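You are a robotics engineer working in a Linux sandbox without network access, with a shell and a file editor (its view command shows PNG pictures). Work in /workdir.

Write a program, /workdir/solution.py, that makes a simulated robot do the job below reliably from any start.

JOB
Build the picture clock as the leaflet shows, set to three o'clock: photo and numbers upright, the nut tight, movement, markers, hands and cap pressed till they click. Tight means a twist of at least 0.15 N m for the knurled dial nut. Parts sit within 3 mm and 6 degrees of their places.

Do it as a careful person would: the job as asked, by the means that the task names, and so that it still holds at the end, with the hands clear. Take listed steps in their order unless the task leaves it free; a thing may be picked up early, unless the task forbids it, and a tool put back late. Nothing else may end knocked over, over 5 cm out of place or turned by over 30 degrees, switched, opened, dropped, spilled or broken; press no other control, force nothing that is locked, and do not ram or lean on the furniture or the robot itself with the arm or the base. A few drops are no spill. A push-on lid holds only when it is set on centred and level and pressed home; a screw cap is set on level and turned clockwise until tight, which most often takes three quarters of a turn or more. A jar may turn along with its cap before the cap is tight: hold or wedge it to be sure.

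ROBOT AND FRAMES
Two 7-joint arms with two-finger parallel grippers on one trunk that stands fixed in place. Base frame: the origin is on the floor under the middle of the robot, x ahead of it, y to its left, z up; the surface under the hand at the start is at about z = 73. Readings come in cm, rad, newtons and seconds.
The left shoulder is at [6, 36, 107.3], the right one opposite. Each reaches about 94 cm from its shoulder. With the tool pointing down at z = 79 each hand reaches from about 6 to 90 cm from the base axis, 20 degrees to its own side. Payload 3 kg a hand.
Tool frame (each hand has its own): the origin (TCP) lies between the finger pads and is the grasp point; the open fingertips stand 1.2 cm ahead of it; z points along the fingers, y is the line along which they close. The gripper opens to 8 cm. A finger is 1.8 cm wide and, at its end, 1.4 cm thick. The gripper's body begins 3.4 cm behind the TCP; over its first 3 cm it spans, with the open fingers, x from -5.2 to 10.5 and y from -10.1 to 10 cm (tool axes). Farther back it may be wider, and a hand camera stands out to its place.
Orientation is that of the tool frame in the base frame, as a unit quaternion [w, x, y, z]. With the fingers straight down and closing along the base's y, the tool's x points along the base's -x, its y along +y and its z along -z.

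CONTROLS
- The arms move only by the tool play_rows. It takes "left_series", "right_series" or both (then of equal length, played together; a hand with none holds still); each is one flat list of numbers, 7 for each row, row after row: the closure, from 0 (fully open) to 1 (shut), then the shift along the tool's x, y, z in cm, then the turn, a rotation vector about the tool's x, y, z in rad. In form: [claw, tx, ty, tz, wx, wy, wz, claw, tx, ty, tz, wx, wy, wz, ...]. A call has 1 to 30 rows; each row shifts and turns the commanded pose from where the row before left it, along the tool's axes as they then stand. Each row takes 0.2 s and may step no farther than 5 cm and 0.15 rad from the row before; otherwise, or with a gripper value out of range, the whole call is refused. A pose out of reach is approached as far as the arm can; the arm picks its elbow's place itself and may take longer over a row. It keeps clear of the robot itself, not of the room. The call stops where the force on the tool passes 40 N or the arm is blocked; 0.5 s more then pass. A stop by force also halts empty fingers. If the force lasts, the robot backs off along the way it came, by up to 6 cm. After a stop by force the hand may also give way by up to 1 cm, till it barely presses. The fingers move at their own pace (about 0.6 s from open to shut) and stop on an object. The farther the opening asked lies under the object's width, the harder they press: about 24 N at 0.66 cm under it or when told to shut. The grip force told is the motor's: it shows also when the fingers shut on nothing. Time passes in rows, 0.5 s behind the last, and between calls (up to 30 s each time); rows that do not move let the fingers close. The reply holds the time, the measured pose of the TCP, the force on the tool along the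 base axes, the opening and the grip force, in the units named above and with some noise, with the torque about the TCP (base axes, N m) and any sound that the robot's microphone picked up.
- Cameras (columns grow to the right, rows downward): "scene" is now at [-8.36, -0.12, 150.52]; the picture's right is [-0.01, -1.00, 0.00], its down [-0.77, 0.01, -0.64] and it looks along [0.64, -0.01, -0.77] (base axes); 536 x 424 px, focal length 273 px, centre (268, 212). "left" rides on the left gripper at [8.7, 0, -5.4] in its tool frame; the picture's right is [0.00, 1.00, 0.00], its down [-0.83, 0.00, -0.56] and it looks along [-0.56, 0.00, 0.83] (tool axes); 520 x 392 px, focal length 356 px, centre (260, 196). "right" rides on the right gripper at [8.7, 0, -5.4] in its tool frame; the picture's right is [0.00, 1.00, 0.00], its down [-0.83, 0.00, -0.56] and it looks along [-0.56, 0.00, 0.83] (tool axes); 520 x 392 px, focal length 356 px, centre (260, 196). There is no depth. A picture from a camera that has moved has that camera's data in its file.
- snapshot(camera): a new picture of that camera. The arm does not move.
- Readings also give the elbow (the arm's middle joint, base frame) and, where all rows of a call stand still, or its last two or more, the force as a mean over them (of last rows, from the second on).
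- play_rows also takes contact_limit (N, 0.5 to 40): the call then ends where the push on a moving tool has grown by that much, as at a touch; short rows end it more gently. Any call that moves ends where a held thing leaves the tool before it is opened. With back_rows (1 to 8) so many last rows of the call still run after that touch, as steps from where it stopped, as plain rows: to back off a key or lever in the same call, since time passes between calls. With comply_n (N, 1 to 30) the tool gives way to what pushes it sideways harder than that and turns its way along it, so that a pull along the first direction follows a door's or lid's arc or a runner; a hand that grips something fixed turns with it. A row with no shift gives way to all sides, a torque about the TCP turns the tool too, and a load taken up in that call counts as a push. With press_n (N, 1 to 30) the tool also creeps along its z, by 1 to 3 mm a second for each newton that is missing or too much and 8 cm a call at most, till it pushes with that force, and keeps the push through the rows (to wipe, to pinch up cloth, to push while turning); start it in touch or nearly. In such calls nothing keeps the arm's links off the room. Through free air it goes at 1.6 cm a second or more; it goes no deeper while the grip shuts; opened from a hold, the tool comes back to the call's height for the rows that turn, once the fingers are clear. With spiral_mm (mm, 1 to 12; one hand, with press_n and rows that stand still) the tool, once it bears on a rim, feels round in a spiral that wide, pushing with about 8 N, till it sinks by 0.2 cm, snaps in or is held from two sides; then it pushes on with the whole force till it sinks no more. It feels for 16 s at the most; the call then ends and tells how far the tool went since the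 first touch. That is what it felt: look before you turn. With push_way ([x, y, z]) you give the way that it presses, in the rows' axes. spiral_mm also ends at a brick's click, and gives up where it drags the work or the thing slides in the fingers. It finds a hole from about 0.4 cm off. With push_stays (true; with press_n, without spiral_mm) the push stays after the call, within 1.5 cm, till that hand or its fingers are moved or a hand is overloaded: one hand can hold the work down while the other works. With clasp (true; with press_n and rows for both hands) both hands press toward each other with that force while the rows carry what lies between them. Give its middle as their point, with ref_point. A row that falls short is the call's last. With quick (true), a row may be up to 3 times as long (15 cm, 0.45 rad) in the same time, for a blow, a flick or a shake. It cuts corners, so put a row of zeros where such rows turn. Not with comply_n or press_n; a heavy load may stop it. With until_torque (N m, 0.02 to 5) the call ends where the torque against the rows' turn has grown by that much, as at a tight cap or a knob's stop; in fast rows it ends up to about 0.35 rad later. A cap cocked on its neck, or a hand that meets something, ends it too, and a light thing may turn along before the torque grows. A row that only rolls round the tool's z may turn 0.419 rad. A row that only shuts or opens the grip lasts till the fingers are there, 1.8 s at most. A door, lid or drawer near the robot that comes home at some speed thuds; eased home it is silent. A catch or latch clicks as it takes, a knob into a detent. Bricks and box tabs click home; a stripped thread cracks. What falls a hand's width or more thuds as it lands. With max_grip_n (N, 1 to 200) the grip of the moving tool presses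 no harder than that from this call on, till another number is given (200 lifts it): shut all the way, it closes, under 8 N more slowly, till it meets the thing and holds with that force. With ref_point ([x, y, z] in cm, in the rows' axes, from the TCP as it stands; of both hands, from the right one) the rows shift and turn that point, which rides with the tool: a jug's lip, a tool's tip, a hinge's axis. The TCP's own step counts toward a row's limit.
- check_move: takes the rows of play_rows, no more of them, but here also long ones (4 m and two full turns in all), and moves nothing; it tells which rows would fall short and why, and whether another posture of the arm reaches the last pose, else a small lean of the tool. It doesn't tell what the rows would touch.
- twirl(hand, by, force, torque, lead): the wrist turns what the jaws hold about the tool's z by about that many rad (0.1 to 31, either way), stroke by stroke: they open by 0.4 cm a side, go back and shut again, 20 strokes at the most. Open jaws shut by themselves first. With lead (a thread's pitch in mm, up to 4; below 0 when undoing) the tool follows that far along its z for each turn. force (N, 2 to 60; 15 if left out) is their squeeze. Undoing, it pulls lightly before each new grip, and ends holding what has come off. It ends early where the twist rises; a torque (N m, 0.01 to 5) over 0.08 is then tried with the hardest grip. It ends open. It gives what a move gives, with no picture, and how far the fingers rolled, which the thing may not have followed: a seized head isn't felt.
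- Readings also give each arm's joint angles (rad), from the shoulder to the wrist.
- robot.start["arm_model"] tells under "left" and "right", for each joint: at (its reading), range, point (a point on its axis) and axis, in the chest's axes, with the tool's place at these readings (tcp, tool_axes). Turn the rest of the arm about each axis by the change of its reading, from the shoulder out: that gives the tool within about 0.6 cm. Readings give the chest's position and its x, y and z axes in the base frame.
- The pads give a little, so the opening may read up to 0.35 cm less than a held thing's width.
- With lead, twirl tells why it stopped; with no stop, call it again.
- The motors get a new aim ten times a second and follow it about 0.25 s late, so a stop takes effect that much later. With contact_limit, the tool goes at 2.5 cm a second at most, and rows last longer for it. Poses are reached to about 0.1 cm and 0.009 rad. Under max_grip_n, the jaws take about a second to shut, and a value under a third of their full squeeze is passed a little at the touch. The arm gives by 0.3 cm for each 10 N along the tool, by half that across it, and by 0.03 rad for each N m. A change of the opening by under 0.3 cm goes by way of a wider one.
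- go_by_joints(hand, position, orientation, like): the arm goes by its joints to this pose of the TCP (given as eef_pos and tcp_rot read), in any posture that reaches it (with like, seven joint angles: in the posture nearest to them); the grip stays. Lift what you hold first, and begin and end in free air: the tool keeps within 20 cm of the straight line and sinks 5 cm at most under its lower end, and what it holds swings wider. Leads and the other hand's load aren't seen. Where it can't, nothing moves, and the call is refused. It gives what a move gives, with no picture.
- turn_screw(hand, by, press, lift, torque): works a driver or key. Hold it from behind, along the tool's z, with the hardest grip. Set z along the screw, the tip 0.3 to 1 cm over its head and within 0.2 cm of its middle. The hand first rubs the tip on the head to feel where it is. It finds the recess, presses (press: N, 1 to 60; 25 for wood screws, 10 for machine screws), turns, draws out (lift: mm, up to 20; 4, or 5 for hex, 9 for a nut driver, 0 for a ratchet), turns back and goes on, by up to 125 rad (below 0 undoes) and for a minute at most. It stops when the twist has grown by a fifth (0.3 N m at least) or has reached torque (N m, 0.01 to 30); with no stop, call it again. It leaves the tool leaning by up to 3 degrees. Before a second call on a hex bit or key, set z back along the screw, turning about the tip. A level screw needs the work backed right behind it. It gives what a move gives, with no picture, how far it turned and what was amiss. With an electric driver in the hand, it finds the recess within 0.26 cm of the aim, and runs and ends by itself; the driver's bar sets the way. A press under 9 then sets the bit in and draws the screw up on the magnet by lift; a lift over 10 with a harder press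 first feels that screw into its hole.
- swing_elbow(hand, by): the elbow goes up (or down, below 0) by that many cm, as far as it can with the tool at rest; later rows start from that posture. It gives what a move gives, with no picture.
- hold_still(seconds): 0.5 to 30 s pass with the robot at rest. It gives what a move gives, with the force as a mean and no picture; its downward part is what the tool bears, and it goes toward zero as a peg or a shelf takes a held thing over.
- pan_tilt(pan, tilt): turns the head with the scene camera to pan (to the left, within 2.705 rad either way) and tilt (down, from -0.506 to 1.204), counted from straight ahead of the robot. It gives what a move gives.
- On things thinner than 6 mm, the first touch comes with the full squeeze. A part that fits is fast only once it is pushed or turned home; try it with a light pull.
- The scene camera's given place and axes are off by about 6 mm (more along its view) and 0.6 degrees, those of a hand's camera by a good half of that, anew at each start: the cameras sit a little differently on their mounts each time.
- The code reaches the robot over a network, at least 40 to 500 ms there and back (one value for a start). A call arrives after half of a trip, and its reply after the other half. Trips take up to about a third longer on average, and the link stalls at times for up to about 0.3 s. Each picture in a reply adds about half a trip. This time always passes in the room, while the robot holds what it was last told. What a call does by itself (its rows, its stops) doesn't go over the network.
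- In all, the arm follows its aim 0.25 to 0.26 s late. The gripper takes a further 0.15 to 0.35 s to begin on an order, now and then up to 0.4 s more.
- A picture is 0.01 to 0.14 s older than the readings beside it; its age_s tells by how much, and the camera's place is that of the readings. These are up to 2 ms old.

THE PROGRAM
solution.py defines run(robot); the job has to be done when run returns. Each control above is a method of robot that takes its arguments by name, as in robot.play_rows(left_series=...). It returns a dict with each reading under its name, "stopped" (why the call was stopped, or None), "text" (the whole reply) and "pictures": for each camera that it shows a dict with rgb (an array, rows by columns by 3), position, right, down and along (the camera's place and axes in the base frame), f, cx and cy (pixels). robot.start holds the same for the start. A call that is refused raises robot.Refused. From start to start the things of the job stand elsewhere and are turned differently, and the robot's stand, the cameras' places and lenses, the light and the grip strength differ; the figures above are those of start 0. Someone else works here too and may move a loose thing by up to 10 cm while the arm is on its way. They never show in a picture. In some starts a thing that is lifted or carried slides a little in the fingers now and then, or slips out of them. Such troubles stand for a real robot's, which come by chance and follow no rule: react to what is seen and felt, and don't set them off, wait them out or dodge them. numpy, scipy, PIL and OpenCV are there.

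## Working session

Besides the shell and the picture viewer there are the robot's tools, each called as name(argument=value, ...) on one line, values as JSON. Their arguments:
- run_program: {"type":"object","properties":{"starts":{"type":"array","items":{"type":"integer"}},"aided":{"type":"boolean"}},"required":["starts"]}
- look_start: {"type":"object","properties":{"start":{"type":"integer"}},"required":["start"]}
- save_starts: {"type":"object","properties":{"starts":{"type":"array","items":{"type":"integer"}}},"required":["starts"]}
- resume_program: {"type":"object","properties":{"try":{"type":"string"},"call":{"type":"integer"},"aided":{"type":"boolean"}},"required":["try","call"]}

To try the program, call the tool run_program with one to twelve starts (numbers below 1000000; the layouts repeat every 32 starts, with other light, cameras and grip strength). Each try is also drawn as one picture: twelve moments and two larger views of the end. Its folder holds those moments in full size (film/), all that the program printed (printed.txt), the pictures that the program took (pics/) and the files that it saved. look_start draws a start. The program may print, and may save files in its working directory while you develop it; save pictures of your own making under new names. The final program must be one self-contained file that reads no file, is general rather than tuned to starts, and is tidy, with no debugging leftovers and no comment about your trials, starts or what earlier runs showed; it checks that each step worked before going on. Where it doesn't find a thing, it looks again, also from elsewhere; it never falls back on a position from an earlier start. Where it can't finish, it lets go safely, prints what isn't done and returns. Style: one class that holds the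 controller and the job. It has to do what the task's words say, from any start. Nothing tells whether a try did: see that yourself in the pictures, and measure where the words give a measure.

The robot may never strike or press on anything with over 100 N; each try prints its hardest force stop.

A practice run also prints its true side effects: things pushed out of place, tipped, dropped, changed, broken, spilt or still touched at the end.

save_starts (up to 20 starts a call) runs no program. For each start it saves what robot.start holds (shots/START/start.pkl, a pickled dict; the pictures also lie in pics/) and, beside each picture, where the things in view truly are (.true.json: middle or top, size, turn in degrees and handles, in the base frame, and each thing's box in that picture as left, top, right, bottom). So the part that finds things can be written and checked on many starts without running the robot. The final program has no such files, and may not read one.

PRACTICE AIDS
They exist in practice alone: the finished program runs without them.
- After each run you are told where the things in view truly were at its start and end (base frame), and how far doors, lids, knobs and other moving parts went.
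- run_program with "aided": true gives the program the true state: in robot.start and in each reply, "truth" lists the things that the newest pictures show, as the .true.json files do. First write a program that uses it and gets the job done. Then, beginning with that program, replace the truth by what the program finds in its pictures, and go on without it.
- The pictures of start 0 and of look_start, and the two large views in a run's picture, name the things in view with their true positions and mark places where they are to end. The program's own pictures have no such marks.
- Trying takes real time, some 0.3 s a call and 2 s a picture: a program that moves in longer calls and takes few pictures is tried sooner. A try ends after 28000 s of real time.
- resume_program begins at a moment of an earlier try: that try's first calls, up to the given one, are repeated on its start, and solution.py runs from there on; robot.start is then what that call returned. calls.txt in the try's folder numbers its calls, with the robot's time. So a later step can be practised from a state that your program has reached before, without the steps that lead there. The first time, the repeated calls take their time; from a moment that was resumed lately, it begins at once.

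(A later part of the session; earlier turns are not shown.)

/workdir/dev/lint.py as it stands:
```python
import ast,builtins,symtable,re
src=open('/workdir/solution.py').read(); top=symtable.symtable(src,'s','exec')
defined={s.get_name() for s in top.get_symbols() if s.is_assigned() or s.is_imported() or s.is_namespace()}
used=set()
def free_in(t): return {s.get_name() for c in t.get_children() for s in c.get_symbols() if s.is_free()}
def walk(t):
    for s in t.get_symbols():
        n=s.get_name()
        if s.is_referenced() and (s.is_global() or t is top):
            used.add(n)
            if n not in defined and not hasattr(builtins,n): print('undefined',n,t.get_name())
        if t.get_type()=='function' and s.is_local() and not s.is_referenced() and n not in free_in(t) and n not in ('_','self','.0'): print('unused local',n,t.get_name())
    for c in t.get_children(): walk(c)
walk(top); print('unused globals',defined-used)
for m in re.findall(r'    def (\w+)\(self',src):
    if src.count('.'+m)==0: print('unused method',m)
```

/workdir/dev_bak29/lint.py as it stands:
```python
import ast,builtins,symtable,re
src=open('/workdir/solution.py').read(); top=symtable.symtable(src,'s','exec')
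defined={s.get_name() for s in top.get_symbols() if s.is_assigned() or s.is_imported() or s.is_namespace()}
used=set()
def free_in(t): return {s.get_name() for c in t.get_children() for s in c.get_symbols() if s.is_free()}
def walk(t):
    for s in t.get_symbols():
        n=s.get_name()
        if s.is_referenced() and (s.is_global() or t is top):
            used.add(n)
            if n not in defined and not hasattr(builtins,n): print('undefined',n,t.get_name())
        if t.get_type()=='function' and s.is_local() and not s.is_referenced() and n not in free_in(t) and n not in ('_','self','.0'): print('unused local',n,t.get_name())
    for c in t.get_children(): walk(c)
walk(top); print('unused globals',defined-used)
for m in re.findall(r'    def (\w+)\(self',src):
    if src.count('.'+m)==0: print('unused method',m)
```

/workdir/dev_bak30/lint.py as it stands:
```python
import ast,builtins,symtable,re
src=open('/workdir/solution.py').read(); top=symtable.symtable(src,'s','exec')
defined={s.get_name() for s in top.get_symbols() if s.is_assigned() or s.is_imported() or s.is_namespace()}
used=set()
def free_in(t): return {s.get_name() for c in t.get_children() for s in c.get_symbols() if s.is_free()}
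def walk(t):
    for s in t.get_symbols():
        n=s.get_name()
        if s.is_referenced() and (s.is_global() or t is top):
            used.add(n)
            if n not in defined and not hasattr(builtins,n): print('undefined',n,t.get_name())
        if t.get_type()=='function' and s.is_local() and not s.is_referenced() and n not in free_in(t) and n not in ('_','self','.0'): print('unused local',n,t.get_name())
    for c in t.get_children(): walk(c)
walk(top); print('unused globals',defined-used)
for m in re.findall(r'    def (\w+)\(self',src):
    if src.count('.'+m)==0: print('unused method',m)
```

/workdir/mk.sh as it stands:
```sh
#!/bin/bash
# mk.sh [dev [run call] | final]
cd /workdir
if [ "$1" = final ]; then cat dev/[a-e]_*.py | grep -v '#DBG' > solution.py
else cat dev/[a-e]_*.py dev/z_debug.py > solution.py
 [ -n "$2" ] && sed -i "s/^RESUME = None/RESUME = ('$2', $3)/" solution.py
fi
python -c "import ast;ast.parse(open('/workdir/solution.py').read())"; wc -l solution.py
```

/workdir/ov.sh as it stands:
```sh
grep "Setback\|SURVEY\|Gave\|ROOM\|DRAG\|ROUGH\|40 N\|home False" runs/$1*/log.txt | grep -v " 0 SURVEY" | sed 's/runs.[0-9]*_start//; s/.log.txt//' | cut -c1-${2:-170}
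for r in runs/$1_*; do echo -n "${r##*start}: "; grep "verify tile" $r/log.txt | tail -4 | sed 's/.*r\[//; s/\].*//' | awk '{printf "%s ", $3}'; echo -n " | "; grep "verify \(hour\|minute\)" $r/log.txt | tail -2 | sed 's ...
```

run_program(starts=[353,355,356,357,358,359,360,361,362,363,364])

```text
start 353: the program ran to its end; ended at 1163 s after 702 calls; force stops 0; side effects: none; picture: runs/046_start353/film.png
truly, at the start (base frame, cm): square clock case middle [70.7, -13.1, 74.8], turned -91.0 degrees; lake photo dial middle [69.0, -31.5, 73.7], turned -92.0 degrees; clock movement middle [61.6, -44.7, 76.1], turned -75.0 degrees; knurled dial nut middle [79.8, -33.6, 73.4], turned 18.0 degrees; number twelve tile middle [46.9, 16.6, 73.8], turned -57.0 degrees; number three tile middle [54.7, 7.7, 73.8], turned -166.0 degrees; number six tile middle [51.4, -22.1, 73.8], turned -21.0 degrees; number nine tile middle [52.9, -12.5, 73.8], turned 106.0 degrees; round hour stud middle [64.9, 0.9, 73.8], turned 0.0 degrees; round hour stud middle [48.6, -16.1, 73.8], turned 114.0 degrees; round hour stud middle [71.1, 28.2, 73.8], turned -78.0 degrees; round hour stud middle [79.0, 25.2, 73.8], turned 4.0 degrees; round hour stud middle [71.5, 26.6, 73.8], turned 146.0 degrees; round hour stud middle [61.2, 27.3, 73.8], turned 54.0 degrees; short hour hand middle [73.1, -55.9, 73.4], turned 8.0 degrees; long minute hand middle [76.0, -44.0, 73.4], turned -49.0 degrees
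truly, at the end (base frame, cm): square clock case middle [70.5, -13.2, 74.8], turned -91.0 degrees; lake photo dial middle [69.3, -13.2, 76.0], turned -91.0 degrees; clock movement middle [68.5, -13.2, 76.7], turned -91.0 degrees; knurled dial nut middle [69.2, -13.2, 77.1], turned 37.0 degrees; number twelve tile middle [77.0, -13.4, 76.7], turned -91.0 degrees; number three tile middle [69.1, -21.0, 76.7], turned -91.0 degrees; number six tile middle [61.4, -13.1, 76.7], turned -91.0 degrees; number nine tile middle [69.4, -5.4, 76.7], turned -91.0 degrees; round hour stud middle [61.5, -8.6, 76.7], turned 142.0 degrees; round hour stud middle [73.6, -21.1, 76.7], turned 52.0 degrees; round hour stud middle [73.9, -5.5, 76.7], turned 160.0 degrees; round hour stud middle [61.3, -17.5, 76.7], turned 7.0 degrees; round hour stud middle [76.9, -17.9, 76.7], turned -161.0 degrees; round hour stud middle [64.9, -5.3, 76.7], turned 136.0 degrees; round hour stud middle [64.6, -20.9, 76.7], turned -52.0 degrees; short hour hand middle [69.2, -14.9, 78.0], turned -90.0 degrees
The clock is built and set to three o'clock.

start 355: the program ran to its end; ended at 1323 s after 774 calls; force stops 0; side effects: none; picture: runs/046_start355/film.png
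truly, at the start (base frame, cm): square clock case middle [70.4, -17.1, 74.8], turned -91.0 degrees; lake photo dial middle [83.6, -53.0, 73.7], turned -45.0 degrees; clock movement middle [55.3, -34.9, 76.1], turned 75.0 degrees; knurled dial nut middle [62.5, -32.2, 73.4], turned 5.0 degrees; number twelve tile middle [63.1, 20.3, 73.8], turned -25.0 degrees; number three tile middle [45.8, 16.7, 73.8], turned -132.0 degrees; number six tile middle [51.9, -15.9, 73.8], turned 88.0 degrees; number nine tile middle [53.5, -8.2, 73.8], turned 65.0 degrees; round hour stud middle [82.1, 2.3, 73.8], turned 62.0 degrees; round hour stud middle [60.4, 15.6, 74.7], turned 1.0 degrees; round hour stud middle [81.2, -4.2, 73.8], turned 177.0 degrees; round hour stud middle [76.0, 9.1, 73.8], turned -68.0 degrees; short hour hand middle [68.6, -46.2, 73.4], turned -6.0 degrees; long minute hand middle [76.5, -40.3, 73.4], turned 87.0 degrees; domed center cap middle [50.9, -58.6, 73.6], turned 175.0 degrees; short candle middle [66.0, 24.5, 77.4], turned -90.0 degrees
truly, at the end (base frame, cm): square clock case middle [70.1, -17.7, 74.8], turned -90.0 degrees; lake photo dial middle [68.9, -17.7, 76.0], turned -90.0 degrees; knurled dial nut middle [68.9, -17.7, 77.1], turned 11.0 degrees; number twelve tile middle [76.7, -17.7, 76.7], turned -91.0 degrees; number three tile middle [68.8, -25.5, 76.7], turned -90.0 degrees; number six tile middle [61.1, -17.7, 76.7], turned -90.0 degrees; number nine tile middle [68.9, -9.9, 76.7], turned -91.0 degrees; round hour stud middle [76.6, -22.2, 76.7], turned 11.0 degrees; round hour stud middle [76.7, -13.2, 76.7], turned 123.0 degrees; round hour stud middle [73.3, -25.5, 76.7], turned 40.0 degrees; round hour stud middle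 [73.4, -9.9, 76.7], turned 13.0 degrees; round hour stud middle [64.4, -9.9, 76.7], turned 158.0 degrees; round hour stud middle [64.3, -25.5, 76.7], turned -26.0 degrees; round hour stud middle [61.0, -22.2, 76.7], turned -92.0 degrees; round hour stud middle [61.1, -13.2, 76.7], turned -157.0 degrees; short hour hand middle [68.9, -19.3, 78.0], turned -90.0 degrees
The clock is built and set to three o'clock.

start 356: the program ran to its end; ended at 1209 s after 738 calls; force stops 0; side effects: none; picture: runs/046_start356/film.png
truly, at the start (base frame, cm): square clock case middle [64.6, -2.7, 74.8], turned -89.0 degrees; lake photo dial middle [46.6, -23.6, 73.7], turned -19.0 degrees; clock movement middle [46.1, -45.9, 76.1], turned -30.0 degrees; knurled dial nut middle [60.1, -20.8, 73.4], turned -115.0 degrees; number twelve tile middle [47.0, 18.6, 73.8], turned 53.0 degrees; number three tile middle [41.9, 1.9, 73.8], turned 1.0 degrees; number six tile middle [38.2, 12.8, 73.8], turned 58.0 degrees; number nine tile middle [36.4, 6.7, 73.8], turned -45.0 degrees; round hour stud middle [74.8, 18.3, 73.8], turned -142.0 degrees; round hour stud middle [65.4, 41.1, 73.8], turned 107.0 degrees; round hour stud middle [42.4, 22.1, 73.8], turned 152.0 degrees; round hour stud middle [75.8, 38.8, 73.8], turned 61.0 degrees; round hour stud middle [74.9, 26.9, 73.8], turned -131.0 degrees; round hour stud middle [74.9, 13.5, 73.8], turned 165.0 degrees; short hour hand middle [64.6, -44.4, 73.4], turned -30.0 degrees; long minute hand middle [87.7, -28.5, 73.4], turned -172.0 degrees
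truly, at the end (base frame, cm): square clock case middle [64.1, -3.0, 74.8], turned -89.0 degrees; lake photo dial middle [62.8, -3.0, 76.0], turned -89.0 degrees; clock movement middle [62.1, -3.0, 76.7], turned -89.0 degrees; knurled dial nut middle [62.8, -3.0, 77.1], turned -92.0 degrees; number twelve tile middle [70.6, -2.9, 76.7], turned -89.0 degrees; number three tile middle [62.9, -10.8, 76.7], turned -89.0 degrees; number six tile middle [55.0, -3.2, 76.7], turned -89.0 degrees; number nine tile middle [62.7, 4.8, 76.7], turned -89.0 degrees; round hour stud middle [70.7, -7.4, 76.7], turned -172.0 degrees; round hour stud middle [67.2, 4.8, 76.7], turned 147.0 degrees; round hour stud middle [55.1, -7.7, 76.7], turned 177.0 degrees; round hour stud middle [58.4, -10.9, 76.7], turned 49.0 degrees; round hour stud middle [67.4, -10.8, 76.7], turned -103.0 degrees; round hour stud middle [54.9, 1.3, 76.7], turned 45.0 degrees; round hour stud middle [58.2, 4.7, 76.7], turned -98.0 degrees; round hour stud middle [70.5, 1.6, 76.7], turned 122.0 degrees
The clock is built and set to three o'clock.

start 357: the program ran to its end; ended at 1441 s after 825 calls; force stops 0; side effects: none; picture: runs/046_start357/film.png
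truly, at the start (base frame, cm): square clock case middle [43.3, -8.5, 74.8], turned 105.0 degrees; lake photo dial middle [72.4, -8.5, 73.7], turned 25.0 degrees; clock movement middle [85.8, -45.5, 76.1], turned 27.0 degrees; knurled dial nut middle [54.3, -26.4, 73.4], turned -17.0 degrees; number twelve tile middle [80.3, 10.7, 73.8], turned -21.0 degrees; number three tile middle [80.1, 34.4, 73.8], turned 100.0 degrees; number six tile middle [89.7, 11.6, 73.8], turned -36.0 degrees; number nine tile middle [83.6, 17.0, 73.8], turned -36.0 degrees; round hour stud middle [85.7, 26.1, 73.8], turned -100.0 degrees; round hour stud middle [69.1, 1.7, 73.8], turned -149.0 degrees; round hour stud middle [78.4, 1.8, 73.8], turned 96.0 degrees; round hour stud middle [62.1, -0.1, 73.8], turned 9.0 degrees; round hour stud middle [61.6, -9.8, 73.8], turned 96.0 degrees; short hour hand middle [77.8, -37.7, 73.4], turned 165.0 degrees; long minute hand middle [63.3, -25.7, 73.4], turned -176.0 degrees; domed center cap middle [54.7, -46.8, 73.6], turned 145.0 degrees
truly, at the end (base frame, cm): square clock case middle [42.9, -8.8, 74.8], turned 103.0 degrees; lake photo dial middle [44.2, -8.6, 76.0], turned 103.0 degrees; clock movement middle [44.9, -8.4, 76.7], turned 103.0 degrees; knurled dial nut middle [44.2, -8.5, 77.1], turned 64.0 degrees; number twelve tile middle [36.6, -10.3, 76.7], turned 103.0 degrees; number three tile middle [42.4, -0.9, 76.7], turned 103.0 degrees; number six tile middle [51.8, -6.8, 76.7], turned 103.0 degrees; number nine tile middle [45.9, -16.1, 76.7], turned 103.0 degrees; round hour stud middle [50.8, -2.4, 76.7], turned 63.0 degrees; round hour stud middle [38.0, -1.9, 76.7], turned 108.0 degrees; round hour stud middle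 [35.6, -5.9, 76.7], turned -47.0 degrees; round hour stud middle [37.6, -14.7, 76.7], turned -30.0 degrees; round hour stud middle [50.3, -15.1, 76.7], turned 89.0 degrees; round hour stud middle [52.8, -11.2, 76.7], turned 112.0 degrees; round hour stud middle [41.6, -17.1, 76.7], turned -105.0 degrees; round hour stud middle [46.8, 0.1, 76.7], turned -158.0 degrees
The clock is built and set to three o'clock.

start 358: the program ran to its end; ended at 1394 s after 776 calls; force stops 0; side effects: none; picture: runs/046_start358/film.png
truly, at the start (base frame, cm): square clock case middle [66.4, -13.5, 74.8], turned -91.0 degrees; lake photo dial middle [39.9, -18.3, 73.7], turned 70.0 degrees; clock movement middle [68.4, -33.7, 76.1], turned 171.0 degrees; knurled dial nut middle [81.2, -27.4, 73.4], turned -101.0 degrees; number three tile middle [44.3, 12.3, 73.8], turned -62.0 degrees; number six tile middle [47.2, 3.3, 73.8], turned -93.0 degrees; number nine tile middle [75.0, 2.3, 73.8], turned -101.0 degrees; round hour stud middle [73.7, 18.1, 73.8], turned -120.0 degrees; round hour stud middle [77.8, 11.1, 73.8], turned 73.0 degrees; round hour stud middle [70.6, 3.0, 73.8], turned -155.0 degrees; round hour stud middle [73.0, 12.1, 73.8], turned 32.0 degrees; short hour hand middle [82.0, -34.5, 73.4], turned 92.0 degrees; long minute hand middle [57.8, -43.0, 73.4], turned -178.0 degrees; domed center cap middle [73.9, -49.0, 73.6], turned 139.0 degrees; short candle middle [61.0, 29.5, 77.4], turned -90.0 degrees; short candle middle [70.0, 29.5, 77.4], turned -90.0 degrees
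truly, at the end (base frame, cm): square clock case middle [66.0, -13.6, 74.8], turned -90.0 degrees; lake photo dial middle [64.7, -13.5, 76.0], turned -90.0 degrees; clock movement middle [64.0, -13.5, 76.7], turned -90.0 degrees; knurled dial nut middle [64.7, -13.5, 77.1], turned 174.0 degrees; number twelve tile middle [72.5, -13.6, 76.7], turned -91.0 degrees; number three tile middle [64.7, -21.3, 76.7], turned -90.0 degrees; number six tile middle [56.9, -13.5, 76.7], turned -90.0 degrees; number nine tile middle [64.7, -5.7, 76.7], turned -90.0 degrees; round hour stud middle [72.5, -9.1, 76.7], turned -128.0 degrees; round hour stud middle [56.9, -9.0, 76.7], turned 86.0 degrees; round hour stud middle [56.9, -18.0, 76.7], turned -18.0 degrees; round hour stud middle [72.5, -18.1, 76.7], turned -39.0 degrees; round hour stud middle [69.2, -5.8, 76.7], turned 57.0 degrees; round hour stud middle [69.2, -21.4, 76.7], turned 36.0 degrees; round hour stud middle [60.2, -5.7, 76.7], turned -165.0 degrees; round hour stud middle [60.2, -21.3, 76.7], turned -13.0 degrees
The clock is built and set to three o'clock.

start 359: the program ran to its end; ended at 1646 s after 871 calls; force stops 0; side effects: none; picture: runs/046_start359/film.png
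truly, at the start (base frame, cm): square clock case middle [70.3, -15.8, 74.8], turned -92.0 degrees; lake photo dial middle [41.8, -37.1, 73.7], turned 89.0 degrees; clock movement middle [69.3, -51.3, 76.1], turned -135.0 degrees; knurled dial nut middle [50.7, -26.5, 73.4], turned -66.0 degrees; number twelve tile middle [50.0, 14.0, 73.8], turned -10.0 degrees; number three tile middle [77.9, 23.8, 73.8], turned -111.0 degrees; number six tile middle [65.2, -1.7, 73.8], turned -54.0 degrees; number nine tile middle [51.5, -10.4, 73.8], turned 54.0 degrees; round hour stud middle [44.7, -8.9, 73.8], turned 11.0 degrees; round hour stud middle [84.2, 16.3, 73.8], turned -23.0 degrees; round hour stud middle [78.6, 18.5, 73.8], turned -129.0 degrees; round hour stud middle [47.9, -15.9, 73.8], turned 146.0 degrees; round hour stud middle [76.2, 17.3, 73.8], turned -89.0 degrees; round hour stud middle [64.4, 25.5, 73.8], turned -89.0 degrees; round hour stud middle [78.0, 12.9, 73.8], turned -116.0 degrees; short hour hand middle [79.2, -55.0, 73.4], turned 128.0 degrees
truly, at the end (base frame, cm): square clock case middle [70.0, -16.0, 74.8], turned -92.0 degrees; lake photo dial middle [68.7, -16.0, 76.0], turned -92.0 degrees; knurled dial nut middle [68.7, -16.0, 77.1], turned -19.0 degrees; number twelve tile middle [76.5, -16.3, 76.7], turned -92.0 degrees; number three tile middle [68.4, -23.8, 76.7], turned -92.0 degrees; number six tile middle [60.9, -15.7, 76.7], turned -92.0 degrees; number nine tile middle [69.0, -8.2, 76.7], turned -92.0 degrees; round hour stud middle [61.1, -11.2, 76.7], turned 38.0 degrees; round hour stud middle [60.8, -20.2, 76.7], turned -98.0 degrees; round hour stud middle [63.9, -23.6, 76.7], turned 80.0 degrees; round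 hour stud middle [76.7, -11.8, 76.7], turned -29.0 degrees; round hour stud middle [72.9, -23.9, 76.7], turned 132.0 degrees; round hour stud middle [64.5, -8.0, 76.7], turned 164.0 degrees; round hour stud middle [73.5, -8.3, 76.7], turned -180.0 degrees; round hour stud middle [76.3, -20.8, 76.7], turned 107.0 degrees; short hour hand middle [68.7, -17.6, 78.0], turned -92.0 degrees
The clock is built and set to three o'clock.

start 360: the program ran to its end; ended at 1451 s after 793 calls; force stops 0; side effects: none; picture: runs/046_start360/film.png
truly, at the start (base frame, cm): square clock case middle [69.3, -3.0, 74.8], turned -90.0 degrees; lake photo dial middle [69.6, -27.6, 73.7], turned -29.0 degrees; clock movement middle [86.4, -36.9, 76.1], turned -166.0 degrees; knurled dial nut middle [66.4, -39.6, 73.4], turned -76.0 degrees; number twelve tile middle [52.1, 3.4, 73.8], turned 160.0 degrees; number three tile middle [75.6, 28.6, 73.9], turned -113.0 degrees; number six tile middle [52.7, 24.7, 73.8], turned -88.0 degrees; number nine tile middle [78.1, 18.2, 73.8], turned 99.0 degrees; round hour stud middle [77.9, 10.3, 73.8], turned -93.0 degrees; round hour stud middle [81.1, 28.9, 73.8], turned 25.0 degrees; round hour stud middle [61.3, 35.1, 73.8], turned 54.0 degrees; round hour stud middle [85.5, 33.6, 73.8], turned 127.0 degrees; round hour stud middle [70.3, 39.5, 73.8], turned -150.0 degrees; long minute hand middle [48.4, -33.1, 73.4], turned -123.0 degrees; domed center cap middle [79.1, -17.3, 73.6], turned 150.0 degrees; short candle middle [66.0, 39.5, 77.4], turned -90.0 degrees
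truly, at the end (base frame, cm): square clock case middle [69.0, -3.2, 74.8], turned -90.0 degrees; lake photo dial middle [67.7, -3.2, 76.0], turned -90.0 degrees; knurled dial nut middle [67.7, -3.2, 77.1], turned -60.0 degrees; number twelve tile middle [75.5, -3.2, 76.7], turned -90.0 degrees; number three tile middle [67.6, -11.0, 76.7], turned -90.0 degrees; number six tile middle [59.9, -3.2, 76.7], turned -90.0 degrees; number nine tile middle [67.7, 4.6, 76.7], turned -90.0 degrees; round hour stud middle [72.1, -11.0, 76.7], turned -138.0 degrees; round hour stud middle [75.4, -7.7, 76.7], turned -49.0 degrees; round hour stud middle [75.5, 1.3, 76.7], turned -81.0 degrees; round hour stud middle [63.1, -11.0, 76.7], turned -108.0 degrees; round hour stud middle [59.8, -7.7, 76.7], turned 115.0 degrees; short hour hand middle [67.7, -4.8, 78.0], turned -90.0 degrees; long minute hand middle [70.3, -3.2, 78.9], turned -90.0 degrees; domed center cap middle [67.7, -3.2, 79.9], turned -109.0 degrees; candle cup middle [57.0, 39.5, 74.7], turned -90.0 degrees
The clock is built and set to three o'clock.

start 361: the program ran to its end; ended at 1390 s after 775 calls; force stops 0; side effects: none; picture: runs/046_start361/film.png
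truly, at the start (base frame, cm): square clock case middle [69.3, -13.0, 74.8], turned -90.0 degrees; lake photo dial middle [71.6, -54.8, 73.7], turned -33.0 degrees; clock movement middle [59.0, -49.7, 76.1], turned 6.0 degrees; knurled dial nut middle [74.4, -42.9, 73.4], turned 48.0 degrees; number twelve tile middle [54.3, 23.2, 73.8], turned -157.0 degrees; number three tile middle [79.1, 5.2, 73.8], turned -153.0 degrees; number six tile middle [81.4, 0.0, 73.8], turned 174.0 degrees; number nine tile middle [49.1, -14.1, 73.8], turned -89.0 degrees; round hour stud middle [83.2, 26.5, 73.8], turned 22.0 degrees; round hour stud middle [65.0, 25.9, 73.8], turned -165.0 degrees; round hour stud middle [81.3, 18.9, 73.8], turned 27.0 degrees; round hour stud middle [52.5, -17.9, 73.8], turned 180.0 degrees; round hour stud middle [73.4, -0.3, 73.8], turned -79.0 degrees; short hour hand middle [91.6, -36.5, 73.4], turned 18.0 degrees; long minute hand middle [54.0, -28.2, 73.4], turned -139.0 degrees; domed center cap middle [72.1, -27.3, 73.6], turned -98.0 degrees
truly, at the end (base frame, cm): square clock case middle [68.6, -13.7, 74.8], turned -92.0 degrees; lake photo dial middle [67.3, -13.6, 76.0], turned -92.0 degrees; knurled dial nut middle [67.3, -13.6, 77.1], turned 62.0 degrees; number twelve tile middle [75.1, -13.9, 76.7], turned -92.0 degrees; number three tile middle [67.1, -21.4, 76.7], turned -91.0 degrees; number six tile middle [59.5, -13.4, 76.7], turned -91.0 degrees; number nine tile middle [67.5, -5.8, 76.7], turned -91.0 degrees; round hour stud middle [75.0, -18.4, 76.7], turned 82.0 degrees; round hour stud middle [75.2, -9.4, 76.7], turned 102.0 degrees; round hour stud middle [59.6, -8.9, 76.7], turned 37.0 degrees; round hour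 stud middle [63.0, -5.7, 76.7], turned 41.0 degrees; round hour stud middle [71.6, -21.6, 76.7], turned 113.0 degrees; round hour stud middle [59.4, -17.9, 76.7], turned 48.0 degrees; round hour stud middle [62.6, -21.3, 76.7], turned 146.0 degrees; round hour stud middle [72.0, -6.0, 76.7], turned -169.0 degrees; short hour hand middle [67.3, -15.3, 78.0], turned -92.0 degrees
The clock is built and set to three o'clock.

start 362: the program ran to its end; ended at 1440 s after 746 calls; force stops 0; side effects: none; picture: runs/046_start362/film.png
truly, at the start (base frame, cm): square clock case middle [64.3, 7.0, 74.8], turned -90.0 degrees; lake photo dial middle [67.9, -14.1, 73.7], turned 162.0 degrees; clock movement middle [48.3, -21.0, 76.1], turned -30.0 degrees; knurled dial nut middle [37.9, -24.1, 73.4], turned 104.0 degrees; number twelve tile middle [84.6, 31.4, 73.8], turned -20.0 degrees; number three tile middle [60.7, 20.1, 73.9], turned 163.0 degrees; number six tile middle [44.5, 5.2, 73.8], turned 39.0 degrees; number nine tile middle [74.6, 45.4, 73.8], turned 179.0 degrees; round hour stud middle [82.6, 36.6, 73.8], turned 15.0 degrees; round hour stud middle [72.3, 23.5, 73.8], turned 53.0 degrees; round hour stud middle [54.2, 18.4, 73.8], turned 143.0 degrees; round hour stud middle [75.8, 31.7, 73.8], turned 31.0 degrees; short hour hand middle [72.5, -33.1, 73.4], turned 56.0 degrees; long minute hand middle [61.5, -28.2, 73.4], turned 68.0 degrees; domed center cap middle [54.8, -10.0, 73.6], turned -45.0 degrees; marker rack middle [61.0, 32.5, 73.8], turned -90.0 degrees
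truly, at the end (base frame, cm): square clock case middle [63.5, 6.9, 74.8], turned -91.0 degrees; lake photo dial middle [62.2, 7.0, 76.0], turned -91.0 degrees; knurled dial nut middle [62.3, 6.9, 77.1], turned 61.0 degrees; number twelve tile middle [70.1, 6.9, 76.7], turned -91.0 degrees; number three tile middle [62.2, -0.9, 76.7], turned -91.0 degrees; number six tile middle [54.5, 7.0, 76.7], turned -91.0 degrees; round hour stud middle [57.7, -0.8, 76.7], turned 67.0 degrees; round hour stud middle [66.7, -0.9, 76.7], turned 17.0 degrees; round hour stud middle [70.0, 2.4, 76.7], turned 114.0 degrees; short hour hand middle [62.2, 5.3, 78.0], turned -91.0 degrees; long minute hand middle [64.9, 6.9, 78.9], turned -90.0 degrees; candle cup middle [52.0, 49.5, 74.7], turned -90.0 degrees; short candle middle [61.0, 49.5, 77.4], turned -90.0 degrees; marker rack middle [61.0, 32.5, 73.8], turned -90.0 degrees; round foot middle [52.0, 57.5, 73.9], turned -90.0 degrees; short candle middle [70.0, 49.5, 77.4], turned -90.0 degrees
The clock is built and set to three o'clock.

start 363: the program ran to its end; ended at 1519 s after 759 calls; force stops 0; side effects: none; picture: runs/046_start363/film.png
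truly, at the start (base frame, cm): square clock case middle [68.9, -31.2, 74.8], turned -180.0 degrees; lake photo dial middle [51.1, -63.8, 73.7], turned -126.0 degrees; clock movement middle [73.8, -58.1, 76.1], turned 22.0 degrees; knurled dial nut middle [58.1, -49.5, 73.4], turned 173.0 degrees; number twelve tile middle [52.6, 12.4, 73.8], turned 52.0 degrees; number three tile middle [84.3, -2.0, 73.8], turned 10.0 degrees; number six tile middle [77.7, 8.8, 73.8], turned -104.0 degrees; number nine tile middle [45.9, -12.5, 73.8], turned 5.0 degrees; round hour stud middle [70.3, -13.9, 73.8], turned 65.0 degrees; round hour stud middle [53.9, -38.3, 73.8], turned -23.0 degrees; round hour stud middle [80.0, 15.6, 73.8], turned 98.0 degrees; round hour stud middle [59.6, -14.7, 73.8], turned 91.0 degrees; round hour stud middle [67.9, -11.7, 73.8], turned -77.0 degrees; short hour hand middle [46.5, -37.8, 73.4], turned 168.0 degrees; long minute hand middle [48.0, -23.1, 73.4], turned -91.0 degrees; domed center cap middle [84.2, -54.4, 73.6], turned -85.0 degrees
truly, at the end (base frame, cm): square clock case middle [68.5, -31.7, 74.8], turned 179.0 degrees; lake photo dial middle [68.5, -30.4, 76.0], turned 179.0 degrees; knurled dial nut middle [68.5, -30.4, 77.1], turned -77.0 degrees; number twelve tile middle [68.3, -38.2, 76.7], turned 179.0 degrees; number three tile middle [60.7, -30.2, 76.7], turned 178.0 degrees; number six tile middle [68.7, -22.6, 76.7], turned 178.0 degrees; number nine tile middle [76.3, -30.6, 76.7], turned 179.0 degrees; round hour stud middle [72.8, -38.3, 76.7], turned -10.0 degrees; round hour stud middle [60.6, -34.7, 76.7], turned -39.0 degrees; round hour stud middle [63.8, -38.1, 76.7], turned -38.0 degrees; round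 hour stud middle [64.2, -22.5, 76.7], turned 39.0 degrees; round hour stud middle [76.4, -26.1, 76.7], turned 86.0 degrees; round hour stud middle [76.2, -35.1, 76.7], turned 132.0 degrees; round hour stud middle [73.2, -22.7, 76.7], turned -165.0 degrees; round hour stud middle [60.8, -25.7, 76.7], turned 66.0 degrees; short hour hand middle [66.9, -30.3, 78.0], turned 178.0 degrees
The clock is built and set to three o'clock.

start 364: the program ran to its end; ended at 1216 s after 658 calls; force stops 0; side effects: none; picture: runs/046_start364/film.png
truly, at the start (base frame, cm): square clock case middle [68.4, -15.7, 74.8], turned -90.0 degrees; lake photo dial middle [57.2, -35.2, 73.7], turned -23.0 degrees; clock movement middle [59.5, -48.4, 76.1], turned 129.0 degrees; knurled dial nut middle [75.1, -30.3, 73.4], turned -69.0 degrees; number twelve tile middle [43.9, 10.0, 73.8], turned -117.0 degrees; number three tile middle [46.7, -7.6, 73.8], turned -97.0 degrees; number six tile middle [46.6, -16.1, 73.8], turned -86.0 degrees; number nine tile middle [60.4, 10.2, 74.7], turned -90.0 degrees; round hour stud middle [77.2, 13.3, 73.8], turned 161.0 degrees; round hour stud middle [78.3, 7.3, 73.8], turned -66.0 degrees; round hour stud middle [77.2, -2.6, 73.8], turned 91.0 degrees; round hour stud middle [71.1, 23.2, 73.8], turned 177.0 degrees; round hour stud middle [61.7, 21.9, 73.8], turned 123.0 degrees; round hour stud middle [81.2, -0.1, 73.8], turned -70.0 degrees; long minute hand middle [80.8, -35.7, 73.4], turned -166.0 degrees; domed center cap middle [78.4, -47.7, 73.6], turned -38.0 degrees
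truly, at the end (base frame, cm): square clock case middle [67.8, -15.8, 74.8], turned -91.0 degrees; lake photo dial middle [66.6, -15.8, 76.0], turned -91.0 degrees; clock movement middle [65.8, -15.7, 76.7], turned -91.0 degrees; knurled dial nut middle [66.5, -15.7, 77.1], turned -128.0 degrees; number twelve tile middle [74.3, -15.9, 76.7], turned -91.0 degrees; number three tile middle [66.4, -23.5, 76.7], turned -92.0 degrees; number six tile middle [58.7, -15.6, 76.7], turned -90.0 degrees; number nine tile middle [66.7, -7.9, 76.7], turned -91.0 degrees; round hour stud middle [62.2, -7.9, 76.7], turned 176.0 degrees; round hour stud middle [71.2, -8.0, 76.7], turned -74.0 degrees; round hour stud middle [61.9, -23.5, 76.7], turned 89.0 degrees; round hour stud middle [70.9, -23.6, 76.7], turned 172.0 degrees; round hour stud middle [74.2, -20.4, 76.7], turned 121.0 degrees; round hour stud middle [58.6, -20.1, 76.7], turned 132.0 degrees; round hour stud middle [74.4, -11.4, 76.7], turned 105.0 degrees; round hour stud middle [58.8, -11.1, 76.7], turned 29.0 degrees
The clock is built and set to three o'clock.
```

```bash
cd /workdir; bash ov.sh 046 | cut -c1-220 | head -120; cp -r dev dev_bak31; ./mk.sh final; python dev/lint.py | tail; awk 'length>120' solution.py | wc -l; ls runs/046_start362 runs/046_start362/film
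```

```text
355: 210    463 !! Setback: the part is not where it was
355: 515    926 !! Setback: the part slipped out of the fingers
356:  88    123 !! Setback: the part slipped out of the fingers
356: 361    650   choose stud[65.53 41.10 73.00 h-0.2 l0.0] m0.64 left   OFF ROUGH cost 5.3 open 6.0 [64.94 43.08 74.35 y-0 p-0] -> [41.22 1.50 74.35 y-60 p-0]
356: 636   1052 !! Setback: the part does not sit right
357: 364    707 !! Setback: the part slipped out of the fingers
357: 443    845 !! Setback: the part is not where it was
357: 649   1157   choose stud[58.83 -13.65 73.34 h-127.7 l63.0] m0.65 left    ROUGH cost 15.2 open 3.0 [58.61 -14.40 74.35 y-15 p0] -> [42.44 14.26 74.35 y-45 p0]
358: 139    231 !! Setback: the part slipped out of the fingers
358: 140    232 !! Setback: the arm was stopped: stopped in row 2 (right hand): the held thing left the tool; the commanded pose is now the measured one
358: 304    614   choose tile12[52.19 0.41 73.44 h63.6 l48.7] m0.66 right    ROUGH cost 14.1 open 4.0 [53.05 0.21 74.35 y64 p0] -> [42.20 -4.15 74.35 y154 p0]
358: 536   1002 !! Setback: the part slipped out of the fingers
358: 607   1114 !! Setback: the part is not where it was
358: 668   1211   home False [-7.62 -4.59 2.88 h74.6 l0.4] seat [-7.80 -4.50 2.80 h0.0 l0.0]
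359: 256    565 !! Setback: the part is not where it was
359: 354    728 !! Setback: the part slipped out of the fingers
359: 355    729 !! Setback: the arm was stopped: stopped in row 1 (right hand): the held thing left the tool; the commanded pose is now the measured one
359: 669   1264 !! Setback: the part slipped out of the fingers
359: 804   1500   home False [-0.24 -0.24 6.28 h120.3 l0.3] seat [0.00 0.00 6.30 h0.0 l0.0]
359: 813   1531   home False [0.18 0.15 6.32 h119.8 l0.7] seat [0.00 0.00 6.30 h0.0 l0.0]
359: 822   1562   home False [-0.37 0.17 6.30 h120.3 l0.3] seat [0.00 0.00 6.30 h0.0 l0.0]
359: 823   1563 !! Setback: the part would not go into its seat
360: 254    517   choose tile[75.01 28.84 73.44 h-23.1 l48.7] m0.56 left    ROUGH cost 16.5 open 4.0 [76.45 28.31 74.42 y-16 p5] -> [43.46 -2.51 74.42 y-76 p5]
360: 600   1156   choose candle[65.98 39.52 73.00 h0.0 l0.0] m0.80 left ROOM   aside cost 1.4 open 3.4 [65.98 39.52 80.00 y-90 p-0] -> [62.50 38.59 80.00 y-90 p-0]
360: 620   1184 SURVEY
361: 613   1124 !! Setback: the part slipped out of the fingers
361: 672   1229 !! Setback: the part slipped out of the fingers
362: 101    167 !! Setback: the part is not where it was
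353: 0.16 -0.29 0.09 0.4  | 0.43 (0.63) -0.69 (0.68)  | snaps 18
355: -0.64 0.34 0.34 -0.17  | 0.25 (0.65) -0.28 (0.62)  | snaps 18
356: 0.79 -0.34 -0.33 0.09  | 0.4 (0.64) 0.02 (0.64)  | snaps 19
357: 0.34 -0.14 0.5 -0.21  | -1.46 (0.68) -0.19 (0.68)  | snaps 18
358: 0.13 -0.69 -0.08 -0.56  | -0.62 (0.62) 0.58 (0.66)  | snaps 18
359: 0.56 -0.14 -0.5 0.37  | 0.21 (0.59) -0.05 (0.61)  | snaps 18
360: 0.9 -0.28 0.09 0.01  | 0.16 (0.6) 0.25 (0.62)  | snaps 18
361: 0.45 0.5 0.44 0.34  | -0.38 (0.64) 1.96 (0.66)  | snaps 18
362: -0.2 0.3 -0.07 -0.39  | -1.04 (0.56) 0.03 (0.62)  | snaps 18
363: 0.3 -0.09 -0.68 0.05  | -0.89 (0.59) -0.31 (0.68)  | snaps 18
364: -0.31 0.74 -0.33 0.06  | -0.04 (0.56) 0.92 (0.53)  | snaps 18
2118 solution.py
unused local ready moves
unused local final moves
unused local ends shifts
unused local x drags
unused local y drags
unused local tool tighten
unused local spread seated_pose
unused local groups review
unused globals {'run'}
unused method __init__
0
runs/046_start362:
calls.txt
ctx.pkl
film
film.png
log.txt
maps71.pkl
pics
printed.txt
solution.py
st
truth.pkl

runs/046_start362/film:
00_0s.png
01_35s.png
02_91s.png
03_119s.png
04_177s.png
05_247s.png
06_452s.png
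07_688s.png
08_942s.png
09_1104s.png
10_1296s.png
11_1440s.png
```

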